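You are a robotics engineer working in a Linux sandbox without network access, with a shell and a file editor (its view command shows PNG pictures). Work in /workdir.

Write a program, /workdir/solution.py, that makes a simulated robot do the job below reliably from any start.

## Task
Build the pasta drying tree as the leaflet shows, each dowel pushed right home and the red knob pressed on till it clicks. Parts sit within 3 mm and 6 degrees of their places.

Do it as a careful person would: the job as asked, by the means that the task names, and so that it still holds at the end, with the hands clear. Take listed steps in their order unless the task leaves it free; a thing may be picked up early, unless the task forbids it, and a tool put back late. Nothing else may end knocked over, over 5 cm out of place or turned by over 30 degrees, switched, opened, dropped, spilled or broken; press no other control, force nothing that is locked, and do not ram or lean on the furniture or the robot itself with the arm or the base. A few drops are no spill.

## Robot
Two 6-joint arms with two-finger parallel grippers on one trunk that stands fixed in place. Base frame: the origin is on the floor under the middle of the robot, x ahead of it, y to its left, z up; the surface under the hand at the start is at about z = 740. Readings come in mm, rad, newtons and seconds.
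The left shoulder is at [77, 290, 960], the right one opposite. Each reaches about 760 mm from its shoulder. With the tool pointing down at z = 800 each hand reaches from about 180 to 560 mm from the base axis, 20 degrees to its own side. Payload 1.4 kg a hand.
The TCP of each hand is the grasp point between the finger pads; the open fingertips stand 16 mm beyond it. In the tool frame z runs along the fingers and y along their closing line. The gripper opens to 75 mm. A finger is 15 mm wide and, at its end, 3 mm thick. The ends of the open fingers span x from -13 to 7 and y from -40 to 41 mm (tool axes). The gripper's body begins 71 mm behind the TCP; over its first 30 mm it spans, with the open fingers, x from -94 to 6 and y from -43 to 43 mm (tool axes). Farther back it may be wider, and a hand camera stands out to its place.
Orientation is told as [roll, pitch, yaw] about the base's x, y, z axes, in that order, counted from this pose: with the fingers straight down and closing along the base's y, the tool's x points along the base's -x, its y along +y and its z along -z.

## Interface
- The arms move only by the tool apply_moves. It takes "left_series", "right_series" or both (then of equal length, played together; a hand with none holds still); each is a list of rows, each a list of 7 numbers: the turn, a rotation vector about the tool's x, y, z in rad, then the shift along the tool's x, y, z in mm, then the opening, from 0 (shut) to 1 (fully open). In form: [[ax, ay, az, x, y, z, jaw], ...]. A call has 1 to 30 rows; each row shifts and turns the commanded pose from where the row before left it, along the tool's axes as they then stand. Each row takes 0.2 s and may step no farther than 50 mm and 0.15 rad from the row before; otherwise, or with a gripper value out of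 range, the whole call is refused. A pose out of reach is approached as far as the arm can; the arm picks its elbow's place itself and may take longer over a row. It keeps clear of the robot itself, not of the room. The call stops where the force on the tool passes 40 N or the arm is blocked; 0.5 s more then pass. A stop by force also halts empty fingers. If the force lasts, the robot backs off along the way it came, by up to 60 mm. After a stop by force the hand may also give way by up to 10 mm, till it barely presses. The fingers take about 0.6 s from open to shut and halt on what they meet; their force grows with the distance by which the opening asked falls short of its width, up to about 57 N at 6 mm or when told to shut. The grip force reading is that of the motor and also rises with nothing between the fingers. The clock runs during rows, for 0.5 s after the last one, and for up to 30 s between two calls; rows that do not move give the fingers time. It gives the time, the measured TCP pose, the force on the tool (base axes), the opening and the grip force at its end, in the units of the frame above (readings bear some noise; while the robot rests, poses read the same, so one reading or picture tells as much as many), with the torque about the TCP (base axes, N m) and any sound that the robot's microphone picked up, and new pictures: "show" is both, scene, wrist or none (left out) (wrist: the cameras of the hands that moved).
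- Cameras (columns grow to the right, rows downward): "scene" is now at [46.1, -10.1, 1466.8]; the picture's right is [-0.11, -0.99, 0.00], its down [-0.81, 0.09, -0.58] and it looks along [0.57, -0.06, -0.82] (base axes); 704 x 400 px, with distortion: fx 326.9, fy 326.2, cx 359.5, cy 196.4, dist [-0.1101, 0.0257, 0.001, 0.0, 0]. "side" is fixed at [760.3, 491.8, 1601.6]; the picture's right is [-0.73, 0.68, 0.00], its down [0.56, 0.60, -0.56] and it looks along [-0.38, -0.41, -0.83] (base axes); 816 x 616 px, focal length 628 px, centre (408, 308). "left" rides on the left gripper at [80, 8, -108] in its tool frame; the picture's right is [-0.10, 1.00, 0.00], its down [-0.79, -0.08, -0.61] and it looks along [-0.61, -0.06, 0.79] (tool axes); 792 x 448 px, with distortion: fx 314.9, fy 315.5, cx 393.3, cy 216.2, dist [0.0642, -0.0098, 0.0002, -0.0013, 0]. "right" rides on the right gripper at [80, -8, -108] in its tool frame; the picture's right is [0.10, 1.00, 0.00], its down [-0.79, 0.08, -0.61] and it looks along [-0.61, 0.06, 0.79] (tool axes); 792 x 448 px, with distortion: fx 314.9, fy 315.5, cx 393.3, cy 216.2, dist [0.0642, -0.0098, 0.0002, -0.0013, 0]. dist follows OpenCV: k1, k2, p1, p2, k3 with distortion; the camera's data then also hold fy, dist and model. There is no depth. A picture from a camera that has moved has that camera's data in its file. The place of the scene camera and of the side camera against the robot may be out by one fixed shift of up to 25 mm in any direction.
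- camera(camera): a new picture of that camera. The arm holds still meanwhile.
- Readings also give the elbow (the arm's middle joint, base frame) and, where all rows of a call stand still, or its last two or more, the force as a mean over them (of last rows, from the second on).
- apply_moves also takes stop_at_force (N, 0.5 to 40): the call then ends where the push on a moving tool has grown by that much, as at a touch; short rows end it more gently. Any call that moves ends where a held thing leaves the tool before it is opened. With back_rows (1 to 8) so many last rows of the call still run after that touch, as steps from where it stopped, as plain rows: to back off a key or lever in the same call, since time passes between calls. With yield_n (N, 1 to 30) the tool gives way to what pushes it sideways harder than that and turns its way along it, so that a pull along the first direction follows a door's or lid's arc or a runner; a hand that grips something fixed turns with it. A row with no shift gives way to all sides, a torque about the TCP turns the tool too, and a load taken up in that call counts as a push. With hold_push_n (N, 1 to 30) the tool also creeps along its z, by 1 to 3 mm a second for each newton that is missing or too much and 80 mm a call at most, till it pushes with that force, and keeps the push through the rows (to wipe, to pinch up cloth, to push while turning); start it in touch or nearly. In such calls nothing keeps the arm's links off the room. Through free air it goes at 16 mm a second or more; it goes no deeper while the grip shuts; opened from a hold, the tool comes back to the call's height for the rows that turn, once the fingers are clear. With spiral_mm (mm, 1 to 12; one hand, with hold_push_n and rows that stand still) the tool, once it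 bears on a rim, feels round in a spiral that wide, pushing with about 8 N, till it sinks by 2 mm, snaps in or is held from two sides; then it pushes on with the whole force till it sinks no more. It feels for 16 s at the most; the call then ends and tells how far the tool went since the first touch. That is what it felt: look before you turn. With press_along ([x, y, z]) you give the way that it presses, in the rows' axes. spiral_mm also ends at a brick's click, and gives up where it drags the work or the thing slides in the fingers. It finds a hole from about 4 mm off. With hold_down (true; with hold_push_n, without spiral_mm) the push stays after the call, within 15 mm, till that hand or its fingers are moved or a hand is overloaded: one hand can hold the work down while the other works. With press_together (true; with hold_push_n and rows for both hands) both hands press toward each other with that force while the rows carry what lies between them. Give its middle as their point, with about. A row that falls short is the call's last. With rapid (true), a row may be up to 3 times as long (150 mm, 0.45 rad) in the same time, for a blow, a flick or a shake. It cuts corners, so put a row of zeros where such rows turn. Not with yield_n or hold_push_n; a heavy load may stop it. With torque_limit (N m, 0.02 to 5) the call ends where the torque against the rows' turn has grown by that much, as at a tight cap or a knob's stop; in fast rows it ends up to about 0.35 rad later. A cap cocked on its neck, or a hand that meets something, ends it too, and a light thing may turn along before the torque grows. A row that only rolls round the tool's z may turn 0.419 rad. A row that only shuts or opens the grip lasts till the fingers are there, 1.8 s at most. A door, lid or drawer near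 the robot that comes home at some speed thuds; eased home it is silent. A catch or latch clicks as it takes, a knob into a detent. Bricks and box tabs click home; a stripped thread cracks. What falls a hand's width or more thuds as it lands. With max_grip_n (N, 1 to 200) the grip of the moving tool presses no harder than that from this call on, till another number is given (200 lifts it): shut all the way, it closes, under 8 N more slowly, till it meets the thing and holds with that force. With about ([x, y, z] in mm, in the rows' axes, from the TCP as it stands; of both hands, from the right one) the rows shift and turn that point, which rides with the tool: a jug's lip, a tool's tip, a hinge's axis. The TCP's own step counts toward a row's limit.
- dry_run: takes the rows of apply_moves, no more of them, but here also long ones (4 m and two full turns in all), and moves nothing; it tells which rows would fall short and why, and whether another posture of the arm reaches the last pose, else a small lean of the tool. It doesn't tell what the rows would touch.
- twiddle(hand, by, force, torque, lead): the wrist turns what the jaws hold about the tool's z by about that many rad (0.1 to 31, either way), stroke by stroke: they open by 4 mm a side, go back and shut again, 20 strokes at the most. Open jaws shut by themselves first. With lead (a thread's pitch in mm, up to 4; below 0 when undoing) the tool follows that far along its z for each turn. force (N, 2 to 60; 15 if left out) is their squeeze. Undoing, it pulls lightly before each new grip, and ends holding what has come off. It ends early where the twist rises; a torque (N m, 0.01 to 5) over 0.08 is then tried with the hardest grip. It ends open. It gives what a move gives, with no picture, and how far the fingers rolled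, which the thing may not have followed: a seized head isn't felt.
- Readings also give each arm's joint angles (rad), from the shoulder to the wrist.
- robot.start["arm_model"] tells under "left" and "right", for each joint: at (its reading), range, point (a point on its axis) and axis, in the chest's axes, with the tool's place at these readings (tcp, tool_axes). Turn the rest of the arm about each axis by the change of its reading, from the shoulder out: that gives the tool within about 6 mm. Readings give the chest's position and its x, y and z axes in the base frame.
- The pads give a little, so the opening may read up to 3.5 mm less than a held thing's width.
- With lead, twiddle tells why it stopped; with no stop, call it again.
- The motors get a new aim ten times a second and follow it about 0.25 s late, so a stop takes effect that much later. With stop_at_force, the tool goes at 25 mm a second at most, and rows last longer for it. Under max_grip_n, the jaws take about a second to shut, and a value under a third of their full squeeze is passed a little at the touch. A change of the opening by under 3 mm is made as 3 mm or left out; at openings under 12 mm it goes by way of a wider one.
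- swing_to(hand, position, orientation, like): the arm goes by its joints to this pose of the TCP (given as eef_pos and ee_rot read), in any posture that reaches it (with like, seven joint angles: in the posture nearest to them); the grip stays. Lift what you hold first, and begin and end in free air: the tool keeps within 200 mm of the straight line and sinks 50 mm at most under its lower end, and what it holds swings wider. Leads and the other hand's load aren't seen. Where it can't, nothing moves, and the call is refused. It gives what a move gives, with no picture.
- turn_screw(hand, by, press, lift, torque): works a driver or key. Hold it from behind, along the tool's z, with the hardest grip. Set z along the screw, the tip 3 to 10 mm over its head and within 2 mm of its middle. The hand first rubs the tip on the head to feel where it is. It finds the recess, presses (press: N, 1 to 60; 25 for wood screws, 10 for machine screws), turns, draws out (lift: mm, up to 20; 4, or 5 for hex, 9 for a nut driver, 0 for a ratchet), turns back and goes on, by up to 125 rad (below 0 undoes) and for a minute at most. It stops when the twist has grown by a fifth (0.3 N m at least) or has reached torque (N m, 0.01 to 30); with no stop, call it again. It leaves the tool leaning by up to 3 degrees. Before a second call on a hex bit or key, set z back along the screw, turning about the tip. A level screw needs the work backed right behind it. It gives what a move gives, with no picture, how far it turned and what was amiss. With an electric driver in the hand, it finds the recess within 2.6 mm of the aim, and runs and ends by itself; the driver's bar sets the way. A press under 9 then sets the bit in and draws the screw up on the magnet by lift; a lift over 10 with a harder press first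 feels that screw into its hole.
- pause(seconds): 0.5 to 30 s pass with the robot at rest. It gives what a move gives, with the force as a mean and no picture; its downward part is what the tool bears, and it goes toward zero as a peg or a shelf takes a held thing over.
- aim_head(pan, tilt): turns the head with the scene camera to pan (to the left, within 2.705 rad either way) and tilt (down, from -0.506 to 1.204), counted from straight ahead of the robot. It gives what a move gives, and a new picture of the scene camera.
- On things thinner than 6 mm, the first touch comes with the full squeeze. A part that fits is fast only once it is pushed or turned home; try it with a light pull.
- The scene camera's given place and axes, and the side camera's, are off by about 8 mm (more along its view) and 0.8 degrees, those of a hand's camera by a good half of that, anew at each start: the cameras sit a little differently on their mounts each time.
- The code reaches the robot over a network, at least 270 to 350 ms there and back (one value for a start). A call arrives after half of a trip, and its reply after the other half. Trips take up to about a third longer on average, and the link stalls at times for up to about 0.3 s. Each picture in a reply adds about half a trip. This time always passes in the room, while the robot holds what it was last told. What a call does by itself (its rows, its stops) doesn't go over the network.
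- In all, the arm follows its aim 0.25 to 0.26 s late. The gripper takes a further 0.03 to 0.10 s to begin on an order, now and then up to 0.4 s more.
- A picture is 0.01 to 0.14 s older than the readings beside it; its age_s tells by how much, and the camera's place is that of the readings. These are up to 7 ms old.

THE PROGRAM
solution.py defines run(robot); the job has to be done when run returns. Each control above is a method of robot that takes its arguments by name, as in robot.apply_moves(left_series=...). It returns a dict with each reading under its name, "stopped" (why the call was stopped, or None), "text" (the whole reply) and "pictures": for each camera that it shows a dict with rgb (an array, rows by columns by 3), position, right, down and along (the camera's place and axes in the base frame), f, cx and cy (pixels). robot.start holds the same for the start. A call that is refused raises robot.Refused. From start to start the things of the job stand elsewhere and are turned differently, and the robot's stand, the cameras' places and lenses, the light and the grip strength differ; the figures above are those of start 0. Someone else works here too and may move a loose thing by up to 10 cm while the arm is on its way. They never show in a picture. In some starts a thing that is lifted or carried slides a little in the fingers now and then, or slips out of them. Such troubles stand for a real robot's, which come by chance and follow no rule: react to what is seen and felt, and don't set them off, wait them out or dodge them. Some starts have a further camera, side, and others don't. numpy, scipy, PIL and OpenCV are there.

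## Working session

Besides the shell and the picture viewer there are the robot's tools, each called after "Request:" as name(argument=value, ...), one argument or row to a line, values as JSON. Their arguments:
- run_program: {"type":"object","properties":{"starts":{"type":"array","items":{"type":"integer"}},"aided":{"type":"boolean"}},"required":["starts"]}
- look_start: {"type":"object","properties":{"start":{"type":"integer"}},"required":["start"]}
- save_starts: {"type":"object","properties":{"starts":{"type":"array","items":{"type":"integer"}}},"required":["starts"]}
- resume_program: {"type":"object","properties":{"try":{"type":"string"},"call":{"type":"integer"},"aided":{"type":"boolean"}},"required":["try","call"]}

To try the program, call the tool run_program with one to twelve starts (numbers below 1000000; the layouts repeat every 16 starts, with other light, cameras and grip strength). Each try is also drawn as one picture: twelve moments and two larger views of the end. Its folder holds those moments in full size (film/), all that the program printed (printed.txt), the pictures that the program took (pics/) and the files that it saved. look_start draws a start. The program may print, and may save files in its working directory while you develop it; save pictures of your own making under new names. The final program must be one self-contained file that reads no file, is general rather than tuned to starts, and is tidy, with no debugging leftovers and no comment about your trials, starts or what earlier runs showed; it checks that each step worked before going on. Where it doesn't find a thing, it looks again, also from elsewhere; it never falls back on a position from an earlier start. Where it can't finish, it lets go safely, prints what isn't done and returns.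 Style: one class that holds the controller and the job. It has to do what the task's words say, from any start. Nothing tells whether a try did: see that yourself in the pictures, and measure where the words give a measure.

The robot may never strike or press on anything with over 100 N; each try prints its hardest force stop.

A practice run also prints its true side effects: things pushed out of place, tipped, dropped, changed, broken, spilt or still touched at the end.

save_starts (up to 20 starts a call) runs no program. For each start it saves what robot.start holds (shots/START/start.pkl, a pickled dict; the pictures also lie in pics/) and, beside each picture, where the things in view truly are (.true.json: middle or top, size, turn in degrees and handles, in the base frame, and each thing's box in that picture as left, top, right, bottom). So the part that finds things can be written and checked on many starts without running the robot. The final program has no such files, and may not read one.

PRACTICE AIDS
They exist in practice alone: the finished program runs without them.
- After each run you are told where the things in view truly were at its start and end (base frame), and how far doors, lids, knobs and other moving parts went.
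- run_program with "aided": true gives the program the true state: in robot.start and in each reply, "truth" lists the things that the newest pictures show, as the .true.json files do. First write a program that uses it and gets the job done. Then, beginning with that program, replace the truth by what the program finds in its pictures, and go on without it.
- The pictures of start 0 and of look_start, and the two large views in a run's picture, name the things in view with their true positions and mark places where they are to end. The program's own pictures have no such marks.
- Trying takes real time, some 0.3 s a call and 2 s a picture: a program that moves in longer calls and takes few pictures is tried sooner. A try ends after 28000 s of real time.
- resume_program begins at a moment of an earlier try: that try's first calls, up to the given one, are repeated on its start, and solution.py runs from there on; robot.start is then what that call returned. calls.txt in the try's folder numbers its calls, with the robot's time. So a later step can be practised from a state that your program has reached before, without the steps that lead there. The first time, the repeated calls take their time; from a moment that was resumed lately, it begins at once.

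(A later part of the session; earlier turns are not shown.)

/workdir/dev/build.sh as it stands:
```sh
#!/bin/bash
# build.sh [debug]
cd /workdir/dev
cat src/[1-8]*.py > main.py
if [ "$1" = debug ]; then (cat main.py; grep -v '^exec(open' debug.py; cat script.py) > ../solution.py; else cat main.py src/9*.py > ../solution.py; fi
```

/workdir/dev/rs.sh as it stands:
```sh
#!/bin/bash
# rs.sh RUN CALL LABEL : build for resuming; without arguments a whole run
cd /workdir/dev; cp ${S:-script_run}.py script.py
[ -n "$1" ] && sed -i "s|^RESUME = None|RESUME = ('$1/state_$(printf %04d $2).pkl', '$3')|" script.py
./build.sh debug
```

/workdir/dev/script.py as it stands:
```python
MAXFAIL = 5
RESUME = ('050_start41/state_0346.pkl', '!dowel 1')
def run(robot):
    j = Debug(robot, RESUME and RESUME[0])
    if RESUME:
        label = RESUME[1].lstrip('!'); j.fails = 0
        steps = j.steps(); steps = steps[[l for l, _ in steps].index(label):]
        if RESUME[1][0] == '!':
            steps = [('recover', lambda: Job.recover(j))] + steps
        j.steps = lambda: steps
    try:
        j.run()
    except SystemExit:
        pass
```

Request:
run_program(
  starts=[124,125,126,127,128,129,130,131,132,133,134,135],
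)

```text
start 124: the program ran to its end; ended at 1443 s after 799 calls; force stops 0; side effects: none; picture: runs/052_start124/film.png
truly, at the start (base frame, mm): pegged foot bar middle [382.0, 135.0, 768.0], turned 135.0 degrees; cross bar middle [582.0, -138.0, 755.0], turned 176.0 degrees; plain post middle [240.0, -167.0, 800.0], turned -77.0 degrees; drilled post middle [303.0, -93.0, 828.0], turned -100.0 degrees; dowel middle [278.0, 427.0, 761.0], turned -104.0 degrees; dowel middle [317.0, 417.0, 761.0], turned -104.0 degrees; dowel middle [356.0, 407.0, 761.0], turned -104.0 degrees; dowel middle [395.0, 398.0, 761.0], turned -104.0 degrees; dowel middle [433.0, 388.0, 761.0], turned -104.0 degrees; dowel middle [472.0, 378.0, 761.0], turned -104.0 degrees; dowel middle [511.0, 368.0, 761.0], turned -104.0 degrees; dowel middle [550.0, 358.0, 761.0], turned -104.0 degrees; top knob middle [411.0, -214.0, 758.0], turned -150.0 degrees; dowel rest middle [414.0, 393.0, 751.0], turned -104.0 degrees; leaflet middle [715.0, 295.0, 873.0], turned -93.0 degrees
truly, at the end (base frame, mm): pegged foot bar middle [392.0, -54.0, 768.0], turned 61.0 degrees; cross bar middle [392.0, -54.0, 755.0], turned 62.0 degrees; plain post middle [392.0, -54.0, 830.0], turned -120.0 degrees; drilled post middle [392.0, -54.0, 953.0], turned -121.0 degrees; dowel middle [320.0, -11.0, 907.0], turned 149.0 degrees; dowel middle [310.0, -74.0, 922.0], turned -166.0 degrees; dowel middle [349.0, -127.0, 937.0], turned -121.0 degrees; dowel middle [414.0, -136.0, 952.0], turned -75.0 degrees; dowel middle [465.0, -96.0, 967.0], turned -30.0 degrees; dowel middle [473.0, -32.0, 982.0], turned 15.0 degrees; dowel middle [434.0, 19.0, 997.0], turned 60.0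 degrees; dowel middle [372.0, 27.0, 1013.0], turned 104.0 degrees; top knob middle [392.0, -54.0, 1049.0], turned -76.0 degrees; dowel rest middle [414.0, 393.0, 751.0], turned -104.0 degrees

start 125: the program ran to its end; ended at 1318 s after 715 calls; force stops 0; side effects: none; picture: runs/052_start125/film.png
truly, at the start (base frame, mm): pegged foot bar middle [446.0, 132.0, 768.0], turned -158.0 degrees; cross bar middle [232.0, 102.0, 755.0], turned -172.0 degrees; plain post middle [350.0, -288.0, 800.0], turned 79.0 degrees; drilled post middle [421.0, -121.0, 828.0], turned 178.0 degrees; dowel middle [239.0, 438.0, 761.0], turned -85.0 degrees; dowel middle [279.0, 442.0, 761.0], turned -85.0 degrees; dowel middle [319.0, 446.0, 761.0], turned -85.0 degrees; dowel middle [359.0, 449.0, 761.0], turned -85.0 degrees; dowel middle [398.0, 453.0, 761.0], turned -85.0 degrees; dowel middle [438.0, 457.0, 761.0], turned -85.0 degrees; dowel middle [478.0, 460.0, 761.0], turned -85.0 degrees; dowel middle [518.0, 464.0, 761.0], turned -85.0 degrees; top knob middle [279.0, -185.0, 758.0], turned -66.0 degrees; dowel rest middle [378.0, 451.0, 751.0], turned -85.0 degrees; leaflet middle [714.0, 428.0, 873.0], turned -92.0 degrees
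truly, at the end (base frame, mm): pegged foot bar middle [394.0, -43.0, 768.0], turned -120.0 degrees; cross bar middle [394.0, -43.0, 755.0], turned -119.0 degrees; plain post middle [395.0, -43.0, 830.0], turned -121.0 degrees; drilled post middle [394.0, -44.0, 953.0], turned -122.0 degrees; dowel middle [322.0, -1.0, 907.0], turned 149.0 degrees; dowel middle [313.0, -64.0, 922.0], turned -166.0 degrees; dowel middle [352.0, -116.0, 937.0], turned -120.0 degrees; dowel middle [415.0, -125.0, 952.0], turned -76.0 degrees; dowel middle [467.0, -86.0, 967.0], turned -30.0 degrees; dowel middle [476.0, -23.0, 982.0], turned 15.0 degrees; dowel middle [440.0, 27.0, 998.0], turned 58.0 degrees; dowel middle [376.0, 39.0, 1013.0], turned 102.0 degrees; top knob middle [394.0, -44.0, 1049.0], turned 124.0 degrees; dowel rest middle [377.0, 451.0, 751.0], turned -85.0 degrees; ribbed roller middle [237.0, -835.0, 766.0], turned -90.0 degrees; smooth roller middle [302.0, -835.0, 766.0], turned -90.0 degrees
Trouble with the knob: the robot cut a move short

start 126: the program ran to its end; ended at 1375 s after 726 calls; force stops 0; side effects: dt head is still touched; dt arm7 is still touched; picture: runs/052_start126/film.png
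truly, at the start (base frame, mm): pegged foot bar middle [416.0, -83.0, 768.0], turned -149.0 degrees; cross bar middle [695.0, -25.0, 755.0], turned 39.0 degrees; plain post middle [376.0, -235.0, 800.0], turned 158.0 degrees; drilled post middle [581.0, -225.0, 828.0], turned -35.0 degrees; dowel middle [363.0, 466.0, 761.0], turned -101.0 degrees; dowel middle [403.0, 458.0, 761.0], turned -101.0 degrees; dowel middle [442.0, 451.0, 761.0], turned -101.0 degrees; dowel middle [481.0, 443.0, 761.0], turned -101.0 degrees; dowel middle [520.0, 435.0, 761.0], turned -101.0 degrees; dowel middle [560.0, 427.0, 761.0], turned -101.0 degrees; dowel middle [599.0, 420.0, 761.0], turned -101.0 degrees; dowel middle [638.0, 412.0, 761.0], turned -101.0 degrees; top knob middle [441.0, -403.0, 758.0], turned -134.0 degrees; ribbed roller middle [337.0, -835.0, 766.0], turned -90.0 degrees; dowel rest middle [501.0, 439.0, 751.0], turned -101.0 degrees
truly, at the end (base frame, mm): pegged foot bar middle [411.0, -60.0, 768.0], turned 60.0 degrees; cross bar middle [411.0, -60.0, 755.0], turned -119.0 degrees; plain post middle [411.0, -60.0, 830.0], turned 58.0 degrees; drilled post middle [411.0, -60.0, 953.0], turned -123.0 degrees; dowel middle [329.0, -78.0, 922.0], turned -168.0 degrees; dowel middle [367.0, -131.0, 937.0], turned -122.0 degrees; dowel middle [431.0, -142.0, 952.0], turned -77.0 degrees; dowel middle [483.0, -104.0, 967.0], turned -31.0 degrees; dowel middle [341.0, -14.0, 907.0], turned 147.0 degrees; dowel middle [493.0, -40.0, 982.0], turned 14.0 degrees; dowel middle [457.0, 11.0, 999.0], turned 58.0 degrees; dowel middle [636.0, 412.0, 761.0], turned -101.0 degrees; top knob middle [441.0, -403.0, 758.0], turned -134.0 degrees; dowel rest middle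 [498.0, 440.0, 751.0], turned -101.0 degrees; leaflet middle [813.0, 457.0, 873.0], turned -90.0 degrees
Trouble with dowel 1: the fingers missed the dowel
Trouble with dowel 1: the dowel is not where it was
Trouble with dowel 8: the left arm does not reach
Trouble with dowel 8: the left arm finds no free way
Trouble with dowel 8: the left arm finds no free way
Trouble with dowel 8: the left arm finds no free way
Trouble with dowel 8: the left arm finds no free way
Trouble with dowel 8: the left arm finds no free way
Not done: dowel 8, the knob.
Trouble with clearing the hands: the left arm finds no free way
Trouble with clearing the hands: the left arm finds no free way
Trouble with clearing the hands: the left arm finds no free way
Trouble with clearing the hands: the left arm finds no free way
Trouble with clearing the hands: the left arm finds no free way
Trouble with clearing the hands: the left arm finds no free way

start 127: the program ran to its end; ended at 1463 s after 814 calls; force stops 0; side effects: none; picture: runs/052_start127/film.png
truly, at the start (base frame, mm): pegged foot bar middle [544.0, -7.0, 768.0], turned 5.0 degrees; cross bar middle [313.0, 97.0, 755.0], turned -179.0 degrees; plain post middle [405.0, -103.0, 800.0], turned -32.0 degrees; drilled post middle [241.0, -149.0, 828.0], turned 12.0 degrees; dowel middle [249.0, 500.0, 761.0], turned -101.0 degrees; dowel middle [288.0, 493.0, 761.0], turned -101.0 degrees; dowel middle [328.0, 486.0, 761.0], turned -101.0 degrees; dowel middle [367.0, 478.0, 761.0], turned -101.0 degrees; dowel middle [406.0, 471.0, 761.0], turned -101.0 degrees; dowel middle [446.0, 463.0, 761.0], turned -101.0 degrees; dowel middle [485.0, 456.0, 761.0], turned -101.0 degrees; dowel middle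 [524.0, 449.0, 761.0], turned -101.0 degrees; top knob middle [309.0, -200.0, 758.0], turned 113.0 degrees; dowel rest middle [387.0, 475.0, 751.0], turned -101.0 degrees
truly, at the end (base frame, mm): pegged foot bar middle [395.0, -52.0, 768.0], turned -120.0 degrees; cross bar middle [395.0, -52.0, 755.0], turned 61.0 degrees; plain post middle [395.0, -52.0, 830.0], turned -121.0 degrees; drilled post middle [395.0, -52.0, 953.0], turned -122.0 degrees; dowel middle [324.0, -8.0, 907.0], turned 148.0 degrees; dowel middle [314.0, -74.0, 922.0], turned -165.0 degrees; dowel middle [353.0, -125.0, 937.0], turned -120.0 degrees; dowel middle [417.0, -134.0, 952.0], turned -75.0 degrees; dowel middle [468.0, -95.0, 967.0], turned -30.0 degrees; dowel middle [477.0, -32.0, 982.0], turned 14.0 degrees; dowel middle [439.0, 19.0, 998.0], turned 58.0 degrees; dowel middle [376.0, 29.0, 1013.0], turned 104.0 degrees; top knob middle [395.0, -52.0, 1049.0], turned -175.0 degrees; dowel rest middle [386.0, 474.0, 751.0], turned -101.0 degrees; ribbed roller middle [237.0, -835.0, 766.0], turned -90.0 degrees; smooth roller middle [302.0, -835.0, 766.0], turned -90.0 degrees

start 128: the program ran to its end; ended at 1610 s after 981 calls; force stops 0; side effects: none; picture: runs/052_start128/film.png
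truly, at the start (base frame, mm): pegged foot bar middle [366.0, -9.0, 768.0], turned 108.0 degrees; cross bar middle [535.0, -22.0, 755.0], turned -167.0 degrees; plain post middle [387.0, -403.0, 800.0], turned 62.0 degrees; drilled post middle [453.0, -247.0, 828.0], turned -32.0 degrees; dowel middle [279.0, 247.0, 761.0], turned -74.0 degrees; dowel middle [317.0, 259.0, 761.0], turned -74.0 degrees; dowel middle [356.0, 270.0, 761.0], turned -74.0 degrees; dowel middle [394.0, 281.0, 761.0], turned -74.0 degrees; dowel middle [433.0, 292.0, 761.0], turned -74.0 degrees; dowel middle [471.0, 304.0, 761.0], turned -74.0 degrees; dowel middle [509.0, 315.0, 761.0], turned -74.0 degrees; dowel middle [548.0, 326.0, 761.0], turned -74.0 degrees; top knob middle [312.0, -445.0, 758.0], turned -168.0 degrees; dowel rest middle [413.0, 287.0, 751.0], turned -74.0 degrees
truly, at the end (base frame, mm): pegged foot bar middle [401.0, -54.0, 768.0], turned 61.0 degrees; cross bar middle [401.0, -54.0, 755.0], turned -118.0 degrees; plain post middle [401.0, -54.0, 830.0], turned 61.0 degrees; drilled post middle [401.0, -54.0, 953.0], turned -120.0 degrees; dowel middle [326.0, -14.0, 907.0], turned -28.0 degrees; dowel middle [320.0, -76.0, 923.0], turned 15.0 degrees; dowel middle [358.0, -126.0, 937.0], turned 59.0 degrees; dowel middle [422.0, -141.0, 951.0], turned 103.0 degrees; dowel middle [478.0, -95.0, 967.0], turned 152.0 degrees; dowel middle [485.0, -28.0, 982.0], turned -163.0 degrees; dowel middle [442.0, 19.0, 998.0], turned -120.0 degrees; dowel middle [379.0, 27.0, 1013.0], turned -75.0 degrees; top knob middle [401.0, -54.0, 1049.0], turned -78.0 degrees; dowel rest middle [412.0, 286.0, 751.0], turned -73.0 degrees
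Trouble with the drilled post: the drilled post is not home
The knob is seen to be home, but no click was heard.

start 129: the program ran to its end; ended at 1335 s after 752 calls; force stops 0; side effects: none; picture: runs/052_start129/film.png
truly, at the start (base frame, mm): pegged foot bar middle [466.0, 67.0, 768.0], turned -33.0 degrees; cross bar middle [467.0, -266.0, 755.0], turned -76.0 degrees; plain post middle [271.0, -322.0, 800.0], turned 74.0 degrees; drilled post middle [354.0, -466.0, 828.0], turned 68.0 degrees; dowel middle [291.0, 371.0, 761.0], turned -91.0 degrees; dowel middle [331.0, 371.0, 761.0], turned -91.0 degrees; dowel middle [371.0, 370.0, 761.0], turned -91.0 degrees; dowel middle [411.0, 370.0, 761.0], turned -91.0 degrees; dowel middle [451.0, 369.0, 761.0], turned -91.0 degrees; dowel middle [491.0, 369.0, 761.0], turned -91.0 degrees; dowel middle [531.0, 368.0, 761.0], turned -91.0 degrees; dowel middle [571.0, 368.0, 761.0], turned -91.0 degrees; top knob middle [452.0, -373.0, 758.0], turned 156.0 degrees; dowel rest middle [431.0, 370.0, 751.0], turned -91.0 degrees
truly, at the end (base frame, mm): pegged foot bar middle [393.0, -48.0, 768.0], turned 61.0 degrees; cross bar middle [393.0, -48.0, 755.0], turned 62.0 degrees; plain post middle [393.0, -48.0, 830.0], turned -120.0 degrees; drilled post middle [393.0, -48.0, 953.0], turned -121.0 degrees; dowel middle [321.0, -5.0, 907.0], turned 149.0 degrees; dowel middle [311.0, -71.0, 922.0], turned -165.0 degrees; dowel middle [349.0, -120.0, 937.0], turned -121.0 degrees; dowel middle [413.0, -130.0, 952.0], turned -76.0 degrees; dowel middle [465.0, -91.0, 968.0], turned -31.0 degrees; dowel middle [474.0, -28.0, 983.0], turned 14.0 degrees; dowel middle [436.0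, 24.0, 999.0], turned 59.0 degrees; dowel middle [373.0, 34.0, 1014.0], turned 104.0 degrees; top knob middle [393.0, -48.0, 1049.0], turned -143.0 degrees; dowel rest middle [430.0, 370.0, 751.0], turned -91.0 degrees

start 130: the program ran to its end; ended at 1363 s after 789 calls; force stops 0; side effects: none; picture: runs/052_start130/film.png
truly, at the start (base frame, mm): pegged foot bar middle [437.0, -69.0, 768.0], turned -46.0 degrees; cross bar middle [250.0, -438.0, 755.0], turned 145.0 degrees; plain post middle [260.0, 64.0, 800.0], turned 20.0 degrees; drilled post middle [299.0, -237.0, 828.0], turned 173.0 degrees; dowel middle [211.0, 246.0, 761.0], turned -94.0 degrees; dowel middle [251.0, 243.0, 761.0], turned -94.0 degrees; dowel middle [291.0, 241.0, 761.0], turned -94.0 degrees; dowel middle [330.0, 238.0, 761.0], turned -94.0 degrees; dowel middle [370.0, 235.0, 761.0], turned -94.0 degrees; dowel middle [410.0, 232.0, 761.0], turned -94.0 degrees; dowel middle [450.0, 229.0, 761.0], turned -94.0 degrees; dowel middle [490.0, 226.0, 761.0], turned -94.0 degrees; top knob middle [213.0, -96.0, 758.0], turned 90.0 degrees; dowel rest middle [350.0, 236.0, 751.0], turned -94.0 degrees; leaflet middle [663.0, 379.0, 873.0], turned -90.0 degrees
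truly, at the end (base frame, mm): pegged foot bar middle [399.0, -61.0, 768.0], turned 60.0 degrees; cross bar middle [399.0, -61.0, 755.0], turned -119.0 degrees; plain post middle [399.0, -61.0, 830.0], turned 59.0 degrees; drilled post middle [399.0, -61.0, 953.0], turned -122.0 degrees; dowel middle [327.0, -17.0, 908.0], turned -32.0 degrees; dowel middle [317.0, -80.0, 922.0], turned 13.0 degrees; dowel middle [354.0, -133.0, 937.0], turned 58.0 degrees; dowel middle [418.0, -143.0, 952.0], turned 103.0 degrees; dowel middle [470.0, -106.0, 968.0], turned 148.0 degrees; dowel middle [481.0, -42.0, 983.0], turned -167.0 degrees; dowel middle [443.0, 10.0, 999.0], turned -122.0 degrees; dowel middle [380.0, 20.0, 1014.0], turned -77.0 degrees; top knob middle [399.0, -61.0, 1049.0], turned 116.0 degrees; dowel rest middle [352.0, 236.0, 751.0], turned -94.0 degrees

start 131: the program ran to its end; ended at 1400 s after 847 calls; force stops 0; side effects: none; picture: runs/052_start131/film.png
truly, at the start (base frame, mm): pegged foot bar middle [566.0, -100.0, 768.0], turned 171.0 degrees; cross bar middle [499.0, -200.0, 755.0], turned -93.0 degrees; plain post middle [534.0, -441.0, 800.0], turned 28.0 degrees; drilled post middle [440.0, -300.0, 828.0], turned -176.0 degrees; dowel middle [398.0, 262.0, 761.0], turned -118.0 degrees; dowel middle [434.0, 243.0, 761.0], turned -118.0 degrees; dowel middle [469.0, 224.0, 761.0], turned -118.0 degrees; dowel middle [504.0, 206.0, 761.0], turned -118.0 degrees; dowel middle [540.0, 187.0, 761.0], turned -118.0 degrees; dowel middle [575.0, 168.0, 761.0], turned -118.0 degrees; dowel middle [610.0, 149.0, 761.0], turned -118.0 degrees; dowel middle [645.0, 130.0, 761.0], turned -118.0 degrees; top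 knob middle [343.0, -54.0, 758.0], turned -114.0 degrees; dowel rest middle [522.0, 196.0, 751.0], turned -118.0 degrees
truly, at the end (base frame, mm): pegged foot bar middle [430.0, -41.0, 768.0], turned -118.0 degrees; cross bar middle [430.0, -41.0, 755.0], turned 63.0 degrees; plain post middle [430.0, -41.0, 830.0], turned 61.0 degrees; drilled post middle [430.0, -41.0, 953.0], turned -120.0 degrees; dowel middle [359.0, 3.0, 907.0], turned 148.0 degrees; dowel middle [349.0, -63.0, 922.0], turned -164.0 degrees; dowel middle [388.0, -114.0, 937.0], turned -120.0 degrees; dowel middle [452.0, -122.0, 953.0], turned -75.0 degrees; dowel middle [503.0, -83.0, 968.0], turned -30.0 degrees; dowel middle [512.0, -19.0, 983.0], turned 15.0 degrees; dowel middle [472.0, 32.0, 998.0], turned 60.0 degrees; dowel middle [409.0, 40.0, 1014.0], turned 105.0 degrees; top knob middle [430.0, -41.0, 1049.0], turned -115.0 degrees

start 132: the program ran to its end; ended at 1655 s after 983 calls; force stops 0; side effects: none; picture: runs/052_start132/film.png
truly, at the start (base frame, mm): pegged foot bar middle [643.0, -41.0, 768.0], turned 90.0 degrees; cross bar middle [238.0, 52.0, 755.0], turned -178.0 degrees; plain post middle [414.0, -80.0, 800.0], turned 30.0 degrees; drilled post middle [319.0, -350.0, 828.0], turned -95.0 degrees; dowel middle [216.0, 374.0, 761.0], turned -96.0 degrees; dowel middle [256.0, 370.0, 761.0], turned -96.0 degrees; dowel middle [295.0, 366.0, 761.0], turned -96.0 degrees; dowel middle [335.0, 362.0, 761.0], turned -96.0 degrees; dowel middle [375.0, 358.0, 761.0], turned -96.0 degrees; dowel middle [415.0, 354.0, 761.0], turned -96.0 degrees; dowel middle [455.0, 350.0, 761.0], turned -96.0 degrees; dowel middle [494.0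, 346.0, 761.0], turned -96.0 degrees; top knob middle [301.0, -256.0, 758.0], turned -10.0 degrees; dowel rest middle [355.0, 360.0, 751.0], turned -96.0 degrees; leaflet middle [712.0, 378.0, 873.0], turned -99.0 degrees
truly, at the end (base frame, mm): pegged foot bar middle [407.0, -22.0, 768.0], turned 65.0 degrees; cross bar middle [407.0, -22.0, 755.0], turned 66.0 degrees; plain post middle [407.0, -22.0, 830.0], turned 64.0 degrees; drilled post middle [407.0, -22.0, 953.0], turned -116.0 degrees; dowel middle [331.0, 15.0, 907.0], turned 154.0 degrees; dowel middle [328.0, -50.0, 922.0], turned -161.0 degrees; dowel middle [371.0, -98.0, 937.0], turned -116.0 degrees; dowel middle [435.0, -102.0, 953.0], turned -71.0 degrees; dowel middle [483.0, -59.0, 968.0], turned -26.0 degrees; dowel middle [486.0, 6.0, 983.0], turned 19.0 degrees; dowel middle [444.0, 53.0, 999.0], turned 64.0 degrees; dowel middle [379.0, 57.0, 1014.0], turned 109.0 degrees; top knob middle [407.0, -22.0, 1049.0], turned 37.0 degrees; dowel rest middle [360.0, 360.0, 751.0], turned -96.0 degrees
Trouble with dowel 1: the robot cut a move short

start 133: the program ran to its end; ended at 1394 s after 822 calls; force stops 0; side effects: none; picture: runs/052_start133/film.png
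truly, at the start (base frame, mm): pegged foot bar middle [428.0, -106.0, 768.0], turned -83.0 degrees; cross bar middle [473.0, -514.0, 755.0], turned -83.0 degrees; plain post middle [284.0, -148.0, 800.0], turned 38.0 degrees; drilled post middle [519.0, -66.0, 828.0], turned -115.0 degrees; dowel middle [252.0, 282.0, 761.0], turned -90.0 degrees; dowel middle [292.0, 282.0, 761.0], turned -90.0 degrees; dowel middle [332.0, 282.0, 761.0], turned -90.0 degrees; dowel middle [372.0, 283.0, 761.0], turned -90.0 degrees; dowel middle [412.0, 283.0, 761.0], turned -90.0 degrees; dowel middle [452.0, 283.0, 761.0], turned -90.0 degrees; dowel middle [492.0, 284.0, 761.0], turned -90.0 degrees; dowel middle [532.0, 284.0, 761.0], turned -90.0 degrees; top knob middle [230.0, -371.0, 758.0], turned -88.0 degrees; dowel rest middle [392.0, 283.0, 751.0], turned -90.0 degrees; leaflet middle [703.0, 183.0, 873.0], turned -101.0 degrees
truly, at the end (base frame, mm): pegged foot bar middle [399.0, -37.0, 768.0], turned -117.0 degrees; cross bar middle [399.0, -37.0, 755.0], turned 64.0 degrees; plain post middle [399.0, -37.0, 830.0], turned 62.0 degrees; drilled post middle [399.0, -37.0, 953.0], turned -119.0 degrees; dowel middle [326.0, 4.0, 907.0], turned -29.0 degrees; dowel middle [318.0, -60.0, 923.0], turned 15.0 degrees; dowel middle [359.0, -111.0, 937.0], turned 61.0 degrees; dowel middle [423.0, -118.0, 952.0], turned 106.0 degrees; dowel middle [473.0, -78.0, 967.0], turned 151.0 degrees; dowel middle [480.0, -14.0, 984.0], turned -164.0 degrees; dowel middle [440.0, 36.0, 997.0], turned -119.0 degrees; dowel middle [376.0, 43.0, 1013.0], turned -74.0 degrees; top knob middle [399.0, -37.0, 1049.0], turned 93.0 degrees; dowel rest middle [394.0, 283.0, 751.0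], turned -90.0 degrees
Trouble with the cross bar: stopped in row 6 (right hand): the held thing left the tool; the commanded pose is now the measured one

start 134: the program ran to its end; ended at 288 s after 120 calls; force stops 0; side effects: none; picture: runs/052_start134/film.png
truly, at the start (base frame, mm): pegged foot bar middle [488.0, -121.0, 768.0], turned 106.0 degrees; cross bar middle [440.0, -501.0, 755.0], turned -94.0 degrees; plain post middle [641.0, -268.0, 800.0], turned 68.0 degrees; drilled post middle [457.0, -355.0, 828.0], turned -178.0 degrees; dowel middle [386.0, 144.0, 761.0], turned -75.0 degrees; dowel middle [424.0, 154.0, 761.0], turned -75.0 degrees; dowel middle [463.0, 164.0, 761.0], turned -75.0 degrees; dowel middle [502.0, 174.0, 761.0], turned -75.0 degrees; dowel middle [540.0, 185.0, 761.0], turned -75.0 degrees; dowel middle [579.0, 195.0, 761.0], turned -75.0 degrees; dowel middle [618.0, 205.0, 761.0], turned -75.0 degrees; dowel middle [657.0, 215.0, 761.0], turned -75.0 degrees; top knob middle [374.0, -306.0, 758.0], turned -54.0 degrees; dowel rest middle [521.0, 180.0, 751.0], turned -75.0 degrees
truly, at the end (base frame, mm): pegged foot bar middle [408.0, -116.0, 768.0], turned 19.0 degrees; cross bar middle [440.0, -501.0, 755.0], turned -94.0 degrees; plain post middle [641.0, -268.0, 800.0], turned 68.0 degrees; drilled post middle [457.0, -355.0, 829.0], turned -178.0 degrees; dowel middle [386.0, 144.0, 761.0], turned -75.0 degrees; dowel middle [424.0, 154.0, 761.0], turned -75.0 degrees; dowel middle [463.0, 164.0, 761.0], turned -75.0 degrees; dowel middle [502.0, 174.0, 761.0], turned -75.0 degrees; dowel middle [540.0, 185.0, 761.0], turned -75.0 degrees; dowel middle [579.0, 195.0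, 761.0], turned -75.0 degrees; dowel middle [618.0, 205.0, 761.0], turned -75.0 degrees; dowel middle [657.0, 215.0, 761.0], turned -75.0 degrees; top knob middle [386.0, -417.0, 758.0], turned -144.0 degrees
Trouble with the cross bar: no hand reaches the cross bar
Trouble with the cross bar: no hand reaches the cross bar
Trouble with the cross bar: no hand reaches the cross bar
Trouble with the cross bar: no hand reaches the cross bar
Trouble with the cross bar: no hand reaches the cross bar
Trouble with the cross bar: no hand reaches the cross bar
Not done: the cross bar, the plain post, the drilled post, dowel 1, dowel 2, dowel 3, dowel 4, dowel 5, dowel 6, dowel 7, dowel 8, the knob.

start 135: the program ran to its end; ended at 1363 s after 781 calls; force stops 0; side effects: none; picture: runs/052_start135/film.png
truly, at the start (base frame, mm): pegged foot bar middle [445.0, 172.0, 768.0], turned -161.0 degrees; cross bar middle [511.0, -222.0, 755.0], turned -117.0 degrees; plain post middle [289.0, 24.0, 800.0], turned -126.0 degrees; drilled post middle [235.0, -247.0, 828.0], turned -138.0 degrees; dowel middle [233.0, 371.0, 761.0], turned -94.0 degrees; dowel middle [272.0, 368.0, 761.0], turned -94.0 degrees; dowel middle [312.0, 366.0, 761.0], turned -94.0 degrees; dowel middle [352.0, 363.0, 761.0], turned -94.0 degrees; dowel middle [392.0, 360.0, 761.0], turned -94.0 degrees; dowel middle [432.0, 358.0, 761.0], turned -94.0 degrees; dowel middle [472.0, 355.0, 761.0], turned -94.0 degrees; dowel middle [512.0, 353.0, 761.0], turned -94.0 degrees; top knob middle [360.0, -371.0, 758.0], turned 38.0 degrees; dowel rest middle [372.0, 362.0, 751.0], turned -94.0 degrees; leaflet middle [726.0, 240.0, 873.0], turned -82.0 degrees
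truly, at the end (base frame, mm): pegged foot bar middle [389.0, -34.0, 768.0], turned -118.0 degrees; cross bar middle [389.0, -34.0, 755.0], turned 63.0 degrees; plain post middle [389.0, -34.0, 830.0], turned -118.0 degrees; drilled post middle [389.0, -34.0, 953.0], turned -119.0 degrees; dowel middle [315.0, 7.0, 907.0], turned 151.0 degrees; dowel middle [309.0, -58.0, 922.0], turned -163.0 degrees; dowel middle [348.0, -107.0, 937.0], turned -119.0 degrees; dowel middle [412.0, -114.0, 953.0], turned -74.0 degrees; dowel middle [463.0, -74.0, 968.0], turned -29.0 degrees; dowel middle [470.0, -10.0, 983.0], turned 16.0 degrees; dowel middle [429.0, 40.0, 998.0], turned 62.0 degrees; dowel middle [365.0, 47.0, 1014.0], turned 107.0 degrees; top knob middle [389.0, -34.0, 1049.0], turned 98.0 degrees; dowel rest middle [372.0, 362.0, 751.0], turned -94.0 degrees
```

View /workdir/runs/052_start126/film.png

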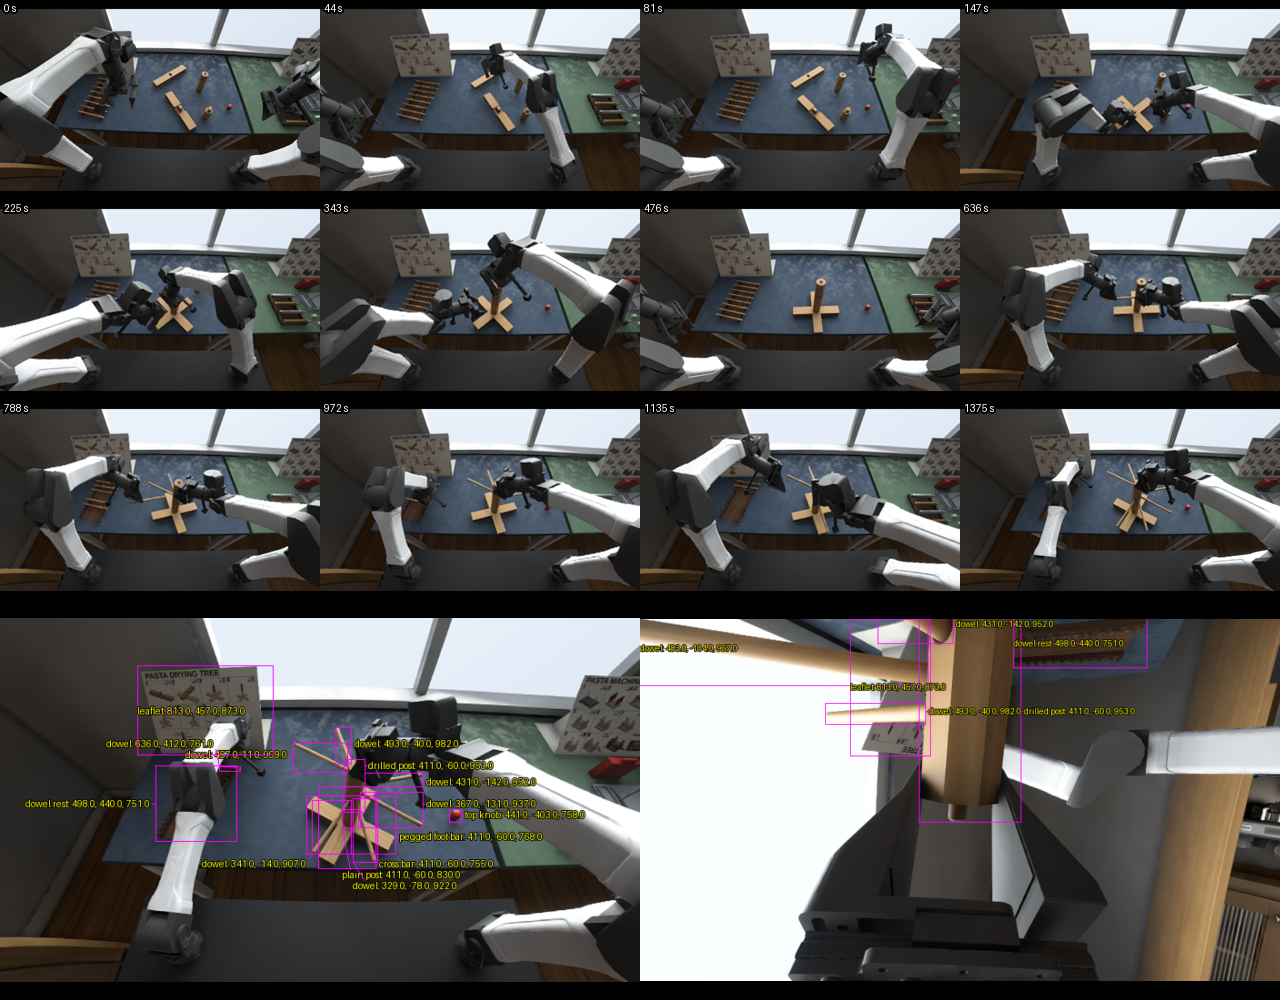

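View /workdir/runs/052_start134/film.png

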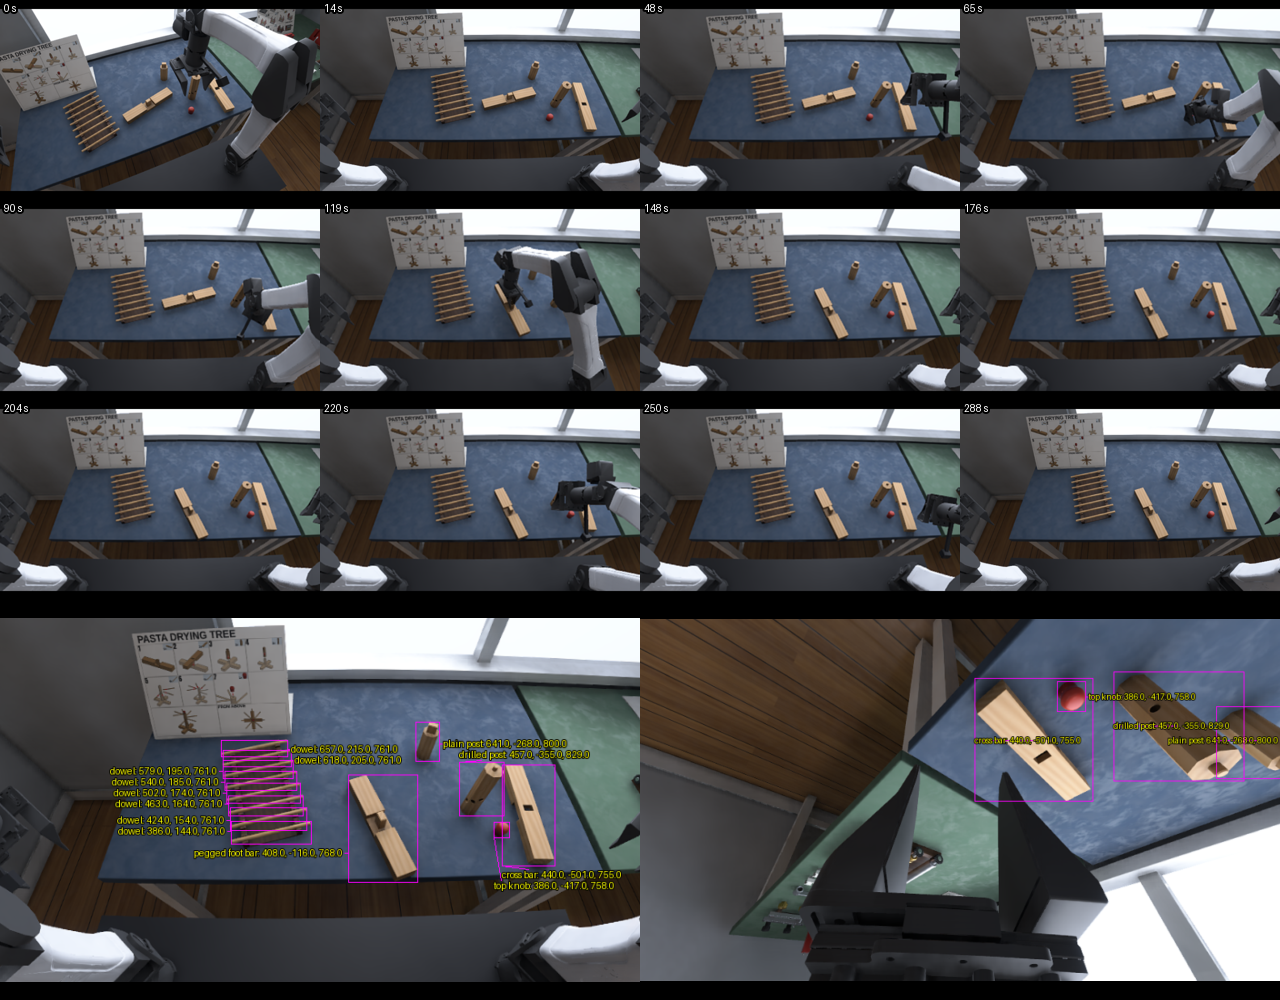

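View /workdir/runs/052_start128/film.png

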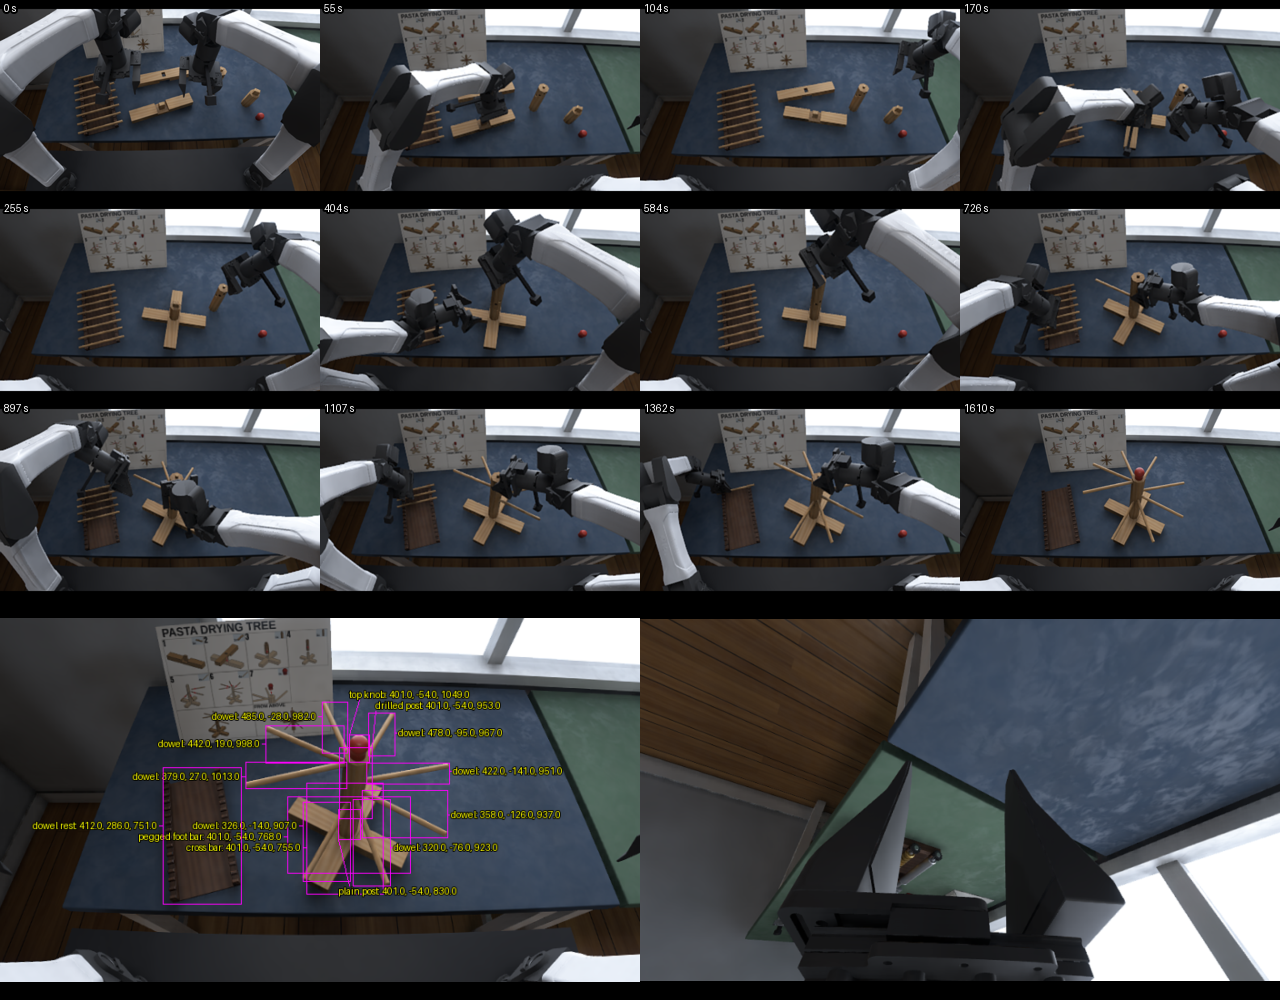

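```bash
cd /workdir/runs; ls 052_start126 | head; ls 052_start126/pics | wc -l; tail -40 052_start126/calls.txt | cut -c1-260
```

```text
calls.txt
film
film.png
pics
printed.txt
solution.py
624
687 1295.4 s apply_moves
688 1295.7 s camera
689 1296.2 s camera
690 1299.5 s apply_moves
691 1303.5 s apply_moves
692 1304.9 s apply_moves
693 1306.9 s apply_moves
694 1307.3 s camera
695 1307.8 s camera
696 1315.4 s apply_moves
697 1316.8 s apply_moves
698 1318.3 s apply_moves
699 1320.4 s apply_moves
700 1320.8 s camera
701 1327.9 s apply_moves
702 1330.5 s apply_moves
703 1333.0 s apply_moves
704 1333.3 s camera
705 1335.5 s apply_moves
706 1335.9 s camera
707 1338.0 s apply_moves
708 1339.3 s apply_moves
709 1340.5 s apply_moves
710 1342.0 s apply_moves
711 1342.3 s camera
712 1347.6 s apply_moves
713 1347.9 s camera
714 1352.5 s apply_moves
715 1352.9 s camera
716 1355.1 s apply_moves
717 1355.4 s camera
718 1357.3 s apply_moves
719 1358.6 s apply_moves
720 1359.8 s apply_moves
721 1361.0 s apply_moves
722 1362.4 s apply_moves
723 1363.9 s apply_moves
724 1367.5 s apply_moves
725 1371.3 s apply_moves
726 1375.0 s apply_moves
```

```bash
cd /workdir/dev; ./rs.sh; python3 -m py_compile ../solution.py && echo ok; cat first.py | head -60; cat replay.py
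```

```text
ok
"""first looks, real and synthetic: first.py collect | real | synth N0 N1"""
from replay import *
import os
TRUE = {'pegged foot bar': 'foot', 'cross bar': 'cross', 'plain post': 'plain', 'drilled post': 'drilled', 'top knob': 'knob'}
FIVE=('foot','cross','drilled','plain','knob')
def collect():
    D=pickle.load(open('data/first.pkl','rb')) if os.path.exists('data/first.pkl') else {}
    for r in sorted(glob.glob('/workdir/runs/*')):
        fs=sorted(glob.glob(r+'/see_00[01]?_1.pkl'))
        if fs and r.split('/')[-1] not in D:
            d=pickle.load(open(fs[0],'rb'))
            if d['truth'] and d['views'][0]['camera']=='scene' and 'foot' in d['state']['lost']: D[r.split('/')[-1]]=d
    pickle.dump(D,open('data/first.pkl','wb')); print(len(D))
def job(d):
    j=Re.__new__(Re); j.left_at,j.dropped,j.refuted,j.origins={},set(),[],{}; j.__dict__.update(pickle.loads(pickle.dumps(d['state']))); j.sup={}; j.first={}; j.final={}
    return j,unpack(d['views'][0])
def true_poses(d):
    from lay import truth
    return {TRUE[t['name']]:shift(*t['centre'][:2],TABLE)@spin(Z,t['yaw']*DEGREE) for t in d['truth'] if t['name'] in TRUE}
def render(view,eye,poses,base,rng,ss=2):
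    H,W=view.tone.shape
    u,v=np.meshgrid((np.arange(W*ss)+0.5)/ss-0.5,(np.arange(H*ss)+0.5)/ss-0.5)
    K=np.array([[view.focal[0],0,view.centre[0]],[0,view.focal[1],view.centre[1]],[0,0,1]])
    out=cv2.resize(base,None,fx=ss,fy=ss,interpolation=cv2.INTER_LINEAR); depth=np.full(u.shape,np.inf); shadow=np.zeros(u.shape,np.float32)
    light=unit(np.array([rng.uniform(0.2,1),rng.uniform(-0.7,0.7),1.0])); amb=rng.uniform(0.35,0.55)
    plate=np.zeros(u.shape,bool); paint=[]
    for name,pose in [*poses.items()]:
        thing=KINDS[name]; px=project(view,carry(inverse(eye)@pose,thing.fine.points))
        lo=np.clip(((px.min(0)-12)*ss).astype(int),0,None); hi=np.clip(((px.max(0)+12)*ss).astype(int),0,None); sl=np.s_[lo[1]:hi[1],lo[0]:hi[0]]
        if not u[sl].size: continue
        n=cv2.undistortPoints(np.stack([u[sl],v[sl]],-1).reshape(-1,1,2),K,view.dist)[:,0]; rays=np.c_[n,np.ones(len(n))]@eye[:3,:3].T
        def cast(solids,pose):
            o=carry(inverse(pose),eye[:3,3]); r=rays@pose[:3,:3]; best=np.full(len(r),np.inf); nor=np.zeros((len(r),3))
            for P in solids:
                s=r@P[:,:3].T; t=-(P[:,:3]@o+P[:,3])/np.where(np.abs(s)<1e-9,1e-9,s)
                tin=np.where(s<0,t,-np.inf); hit=(tin.max(1)<np.where(s>=0,t,np.inf).min(1))&(tin.max(1)<best)
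                best[hit]=tin.max(1)[hit]; nor[hit]=P[tin.argmax(1)[hit],:3]
            return best,nor,o+r*np.where(np.isfinite(best),best,0)[:,None]
        t,nor,p=cast(thing.fine.solids,pose); tp=cast(PLATE_SOLIDS,ROBOT_PLATE[0])[0]
        g=eye[:3,3]+rays*((TABLE-eye[2,3])/rays[:,2])[:,None]
        dist=gap_to_box(np.c_[g,np.zeros(len(g))][:,None],pose@thing.boxes[0][0],thing.boxes[0][1])
        shadow[sl]=np.maximum(shadow[sl],(0.3*np.exp(-np.maximum(dist,0)/12)*~np.isfinite(tp)).reshape(u[sl].shape))
        nw=nor@pose[:3,:3].T; pw=carry(pose,p)
        shade=(amb+(1-amb)*np.clip(nw@light,0,None)/light[2])*np.where(np.abs(nw[:,2])<0.5,0.7+0.3*np.clip((pw[:,2]-TABLE)/60,0,1),1)
        across=p[:,1 if name=='foot' else 0]+p[:,2]*(name in BARS)+p[:,1]*(name in POSTS)
        shade*=1+0.05*np.sin(across*0.6+rng.uniform(0,6))
        if name=='cross': shade*=np.where((np.abs(p[:,0])<12.4)&(np.abs(p[:,1])<8.4),0.5,1)
        if name in POSTS:
            for pit in thing.pits:
                q=carry(inverse(pit),p); shade*=np.where((length(q[:,:2])<(5.5 if pit is not MORTISE else 10))&(np.abs(q[:,2])<1),0.25,1)
        col=view.wood*np.array([0.95,0.42,0.5]) if name=='knob' else view.wood
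        rgb=col*shade[:,None]**np.array([1,1.12,1.35])
        hit=((t<tp)&(t<depth[sl].ravel())).reshape(u[sl].shape); depth[sl][hit]=t.reshape(hit.shape)[hit]; paint.append((sl,hit,rgb.reshape(*hit.shape,3)[hit]))
    out*=1-shadow[...,None]
    for sl,hit,rgb in paint: out[sl][hit]=rgb
    im=cv2.resize(out,(W,H),interpolation=cv2.INTER_AREA); m=cv2.resize(np.isfinite(depth).astype(np.float32),(W,H),interpolation=cv2.INTER_AREA)
    soft=cv2.GaussianBlur(im+rng.normal(0,2.5,im.shape).astype(np.float32),(0,0),rng.uniform(0.8,1.2)); m=cv2.dilate((m>0).astype(np.uint8),np.ones((7,7)))[...,None]
    return np.clip(np.where(m,soft,im),0,255)
def cleared(j,view,T):
    eye=j.pose('scene'); tone=np.zeros(view.tone.shape)
"""replay.py RUN CALL[_k] ... : redoes a look with the present code and draws it to /tmp/m.png"""
import sys,glob,time
from off import *
class Re(Job):
    def fit(s,sights):
        super().fit(sights)
        for x in sights:
            if len(x.picks): x.hits=(x.trust/(1+(x.errors/2)**4)).max(1)>0.25
    def support(s,name,sights):
        v=s.sup[name]=super().support(name,sights); s.first.setdefault(name,[Box(view=x.view,pixels=x.line.pixels,hits=x.hits) for x in sights]); s.final[name]=[Box(view=x.view,pixels=x.line.pixels,hits=x.hits) for x in sights]; return v
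def unpack(v):
    v=Box(**v); v.image=cv2.imdecode(v.image,1).astype(np.float32)
    red,_,blue=np.moveaxis(np.log(v.image+15),-1,0); v.tone=red-blue+0.5*np.minimum(blue,4.3); return v
def get(run,call):
    call=str(call); n,k=(call.split('_')+['1'])[:2]
    d=pickle.load(open(glob.glob(f'/workdir/runs/{run}/see_{int(n):04d}_{k}.pkl')[0],'rb'))
    j=Re.__new__(Re); j.left_at,j.dropped,j.refuted,j.origins={},set(),[],{}; j.__dict__.update(d['state']); j.sup={}; j.drawn=[]; j.first={}; j.final={}
    return j,[unpack(v) for v in d['views']],d['names'],d['truth']
def draw(j,views,z=2):
    out=[]
    for view in views:
        im=cv2.resize(np.clip(view.image,0,255).astype(np.uint8),None,fx=z,fy=z,interpolation=cv2.INTER_CUBIC)
        for xs in j.final.values():
            for x in xs:
                if x.view is view:
                    for p,hit in zip(x.pixels,x.hits):
                        cv2.circle(im,tuple(int(v) for v in np.round(((p+0.5)*z-0.5)*16)),14,(0,255,0) if hit else (255,0,255),-1,cv2.LINE_AA,4)
        out.append(im if view.camera=='scene' else im[::-1,::-1])
    return out
def show(ims,cols=2,width=1740):
    w=width//cols; h=int(w*448/792); W=np.zeros((h*((len(ims)+cols-1)//cols),w*cols,3),np.uint8)
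    for k,im in enumerate(ims): W[h*(k//cols):h*(k//cols+1),w*(k%cols):w*(k%cols+1)]=cv2.resize(np.ascontiguousarray(im),(w,h),interpolation=cv2.INTER_AREA)
    cv2.imwrite('/tmp/m.png',W[...,::-1])
def misses(j):
    return ' | '.join(f"{n} {j.miss(n,(JOINS[n].base if n in JOINS else 'drilled'),j.seats[n])[:3].round(1)}" for n in j.seats if n in j.things())
if __name__=='__main__':
    ims=[]
    for call in sys.argv[2:]:
        j,views,names,truth=get(sys.argv[1],call); t=time.time()
        seen=j.see(views,names)
        print(call,f'{time.time()-t:.1f}s',' '.join(f'{n.replace("dowel ","d")}={100*v:.0f}' for n,v in sorted(j.sup.items())))
        ims+=draw(j,views)
    show(ims,2 if len(ims)>1 else 1,1740 if len(ims)>1 else 1400)
```

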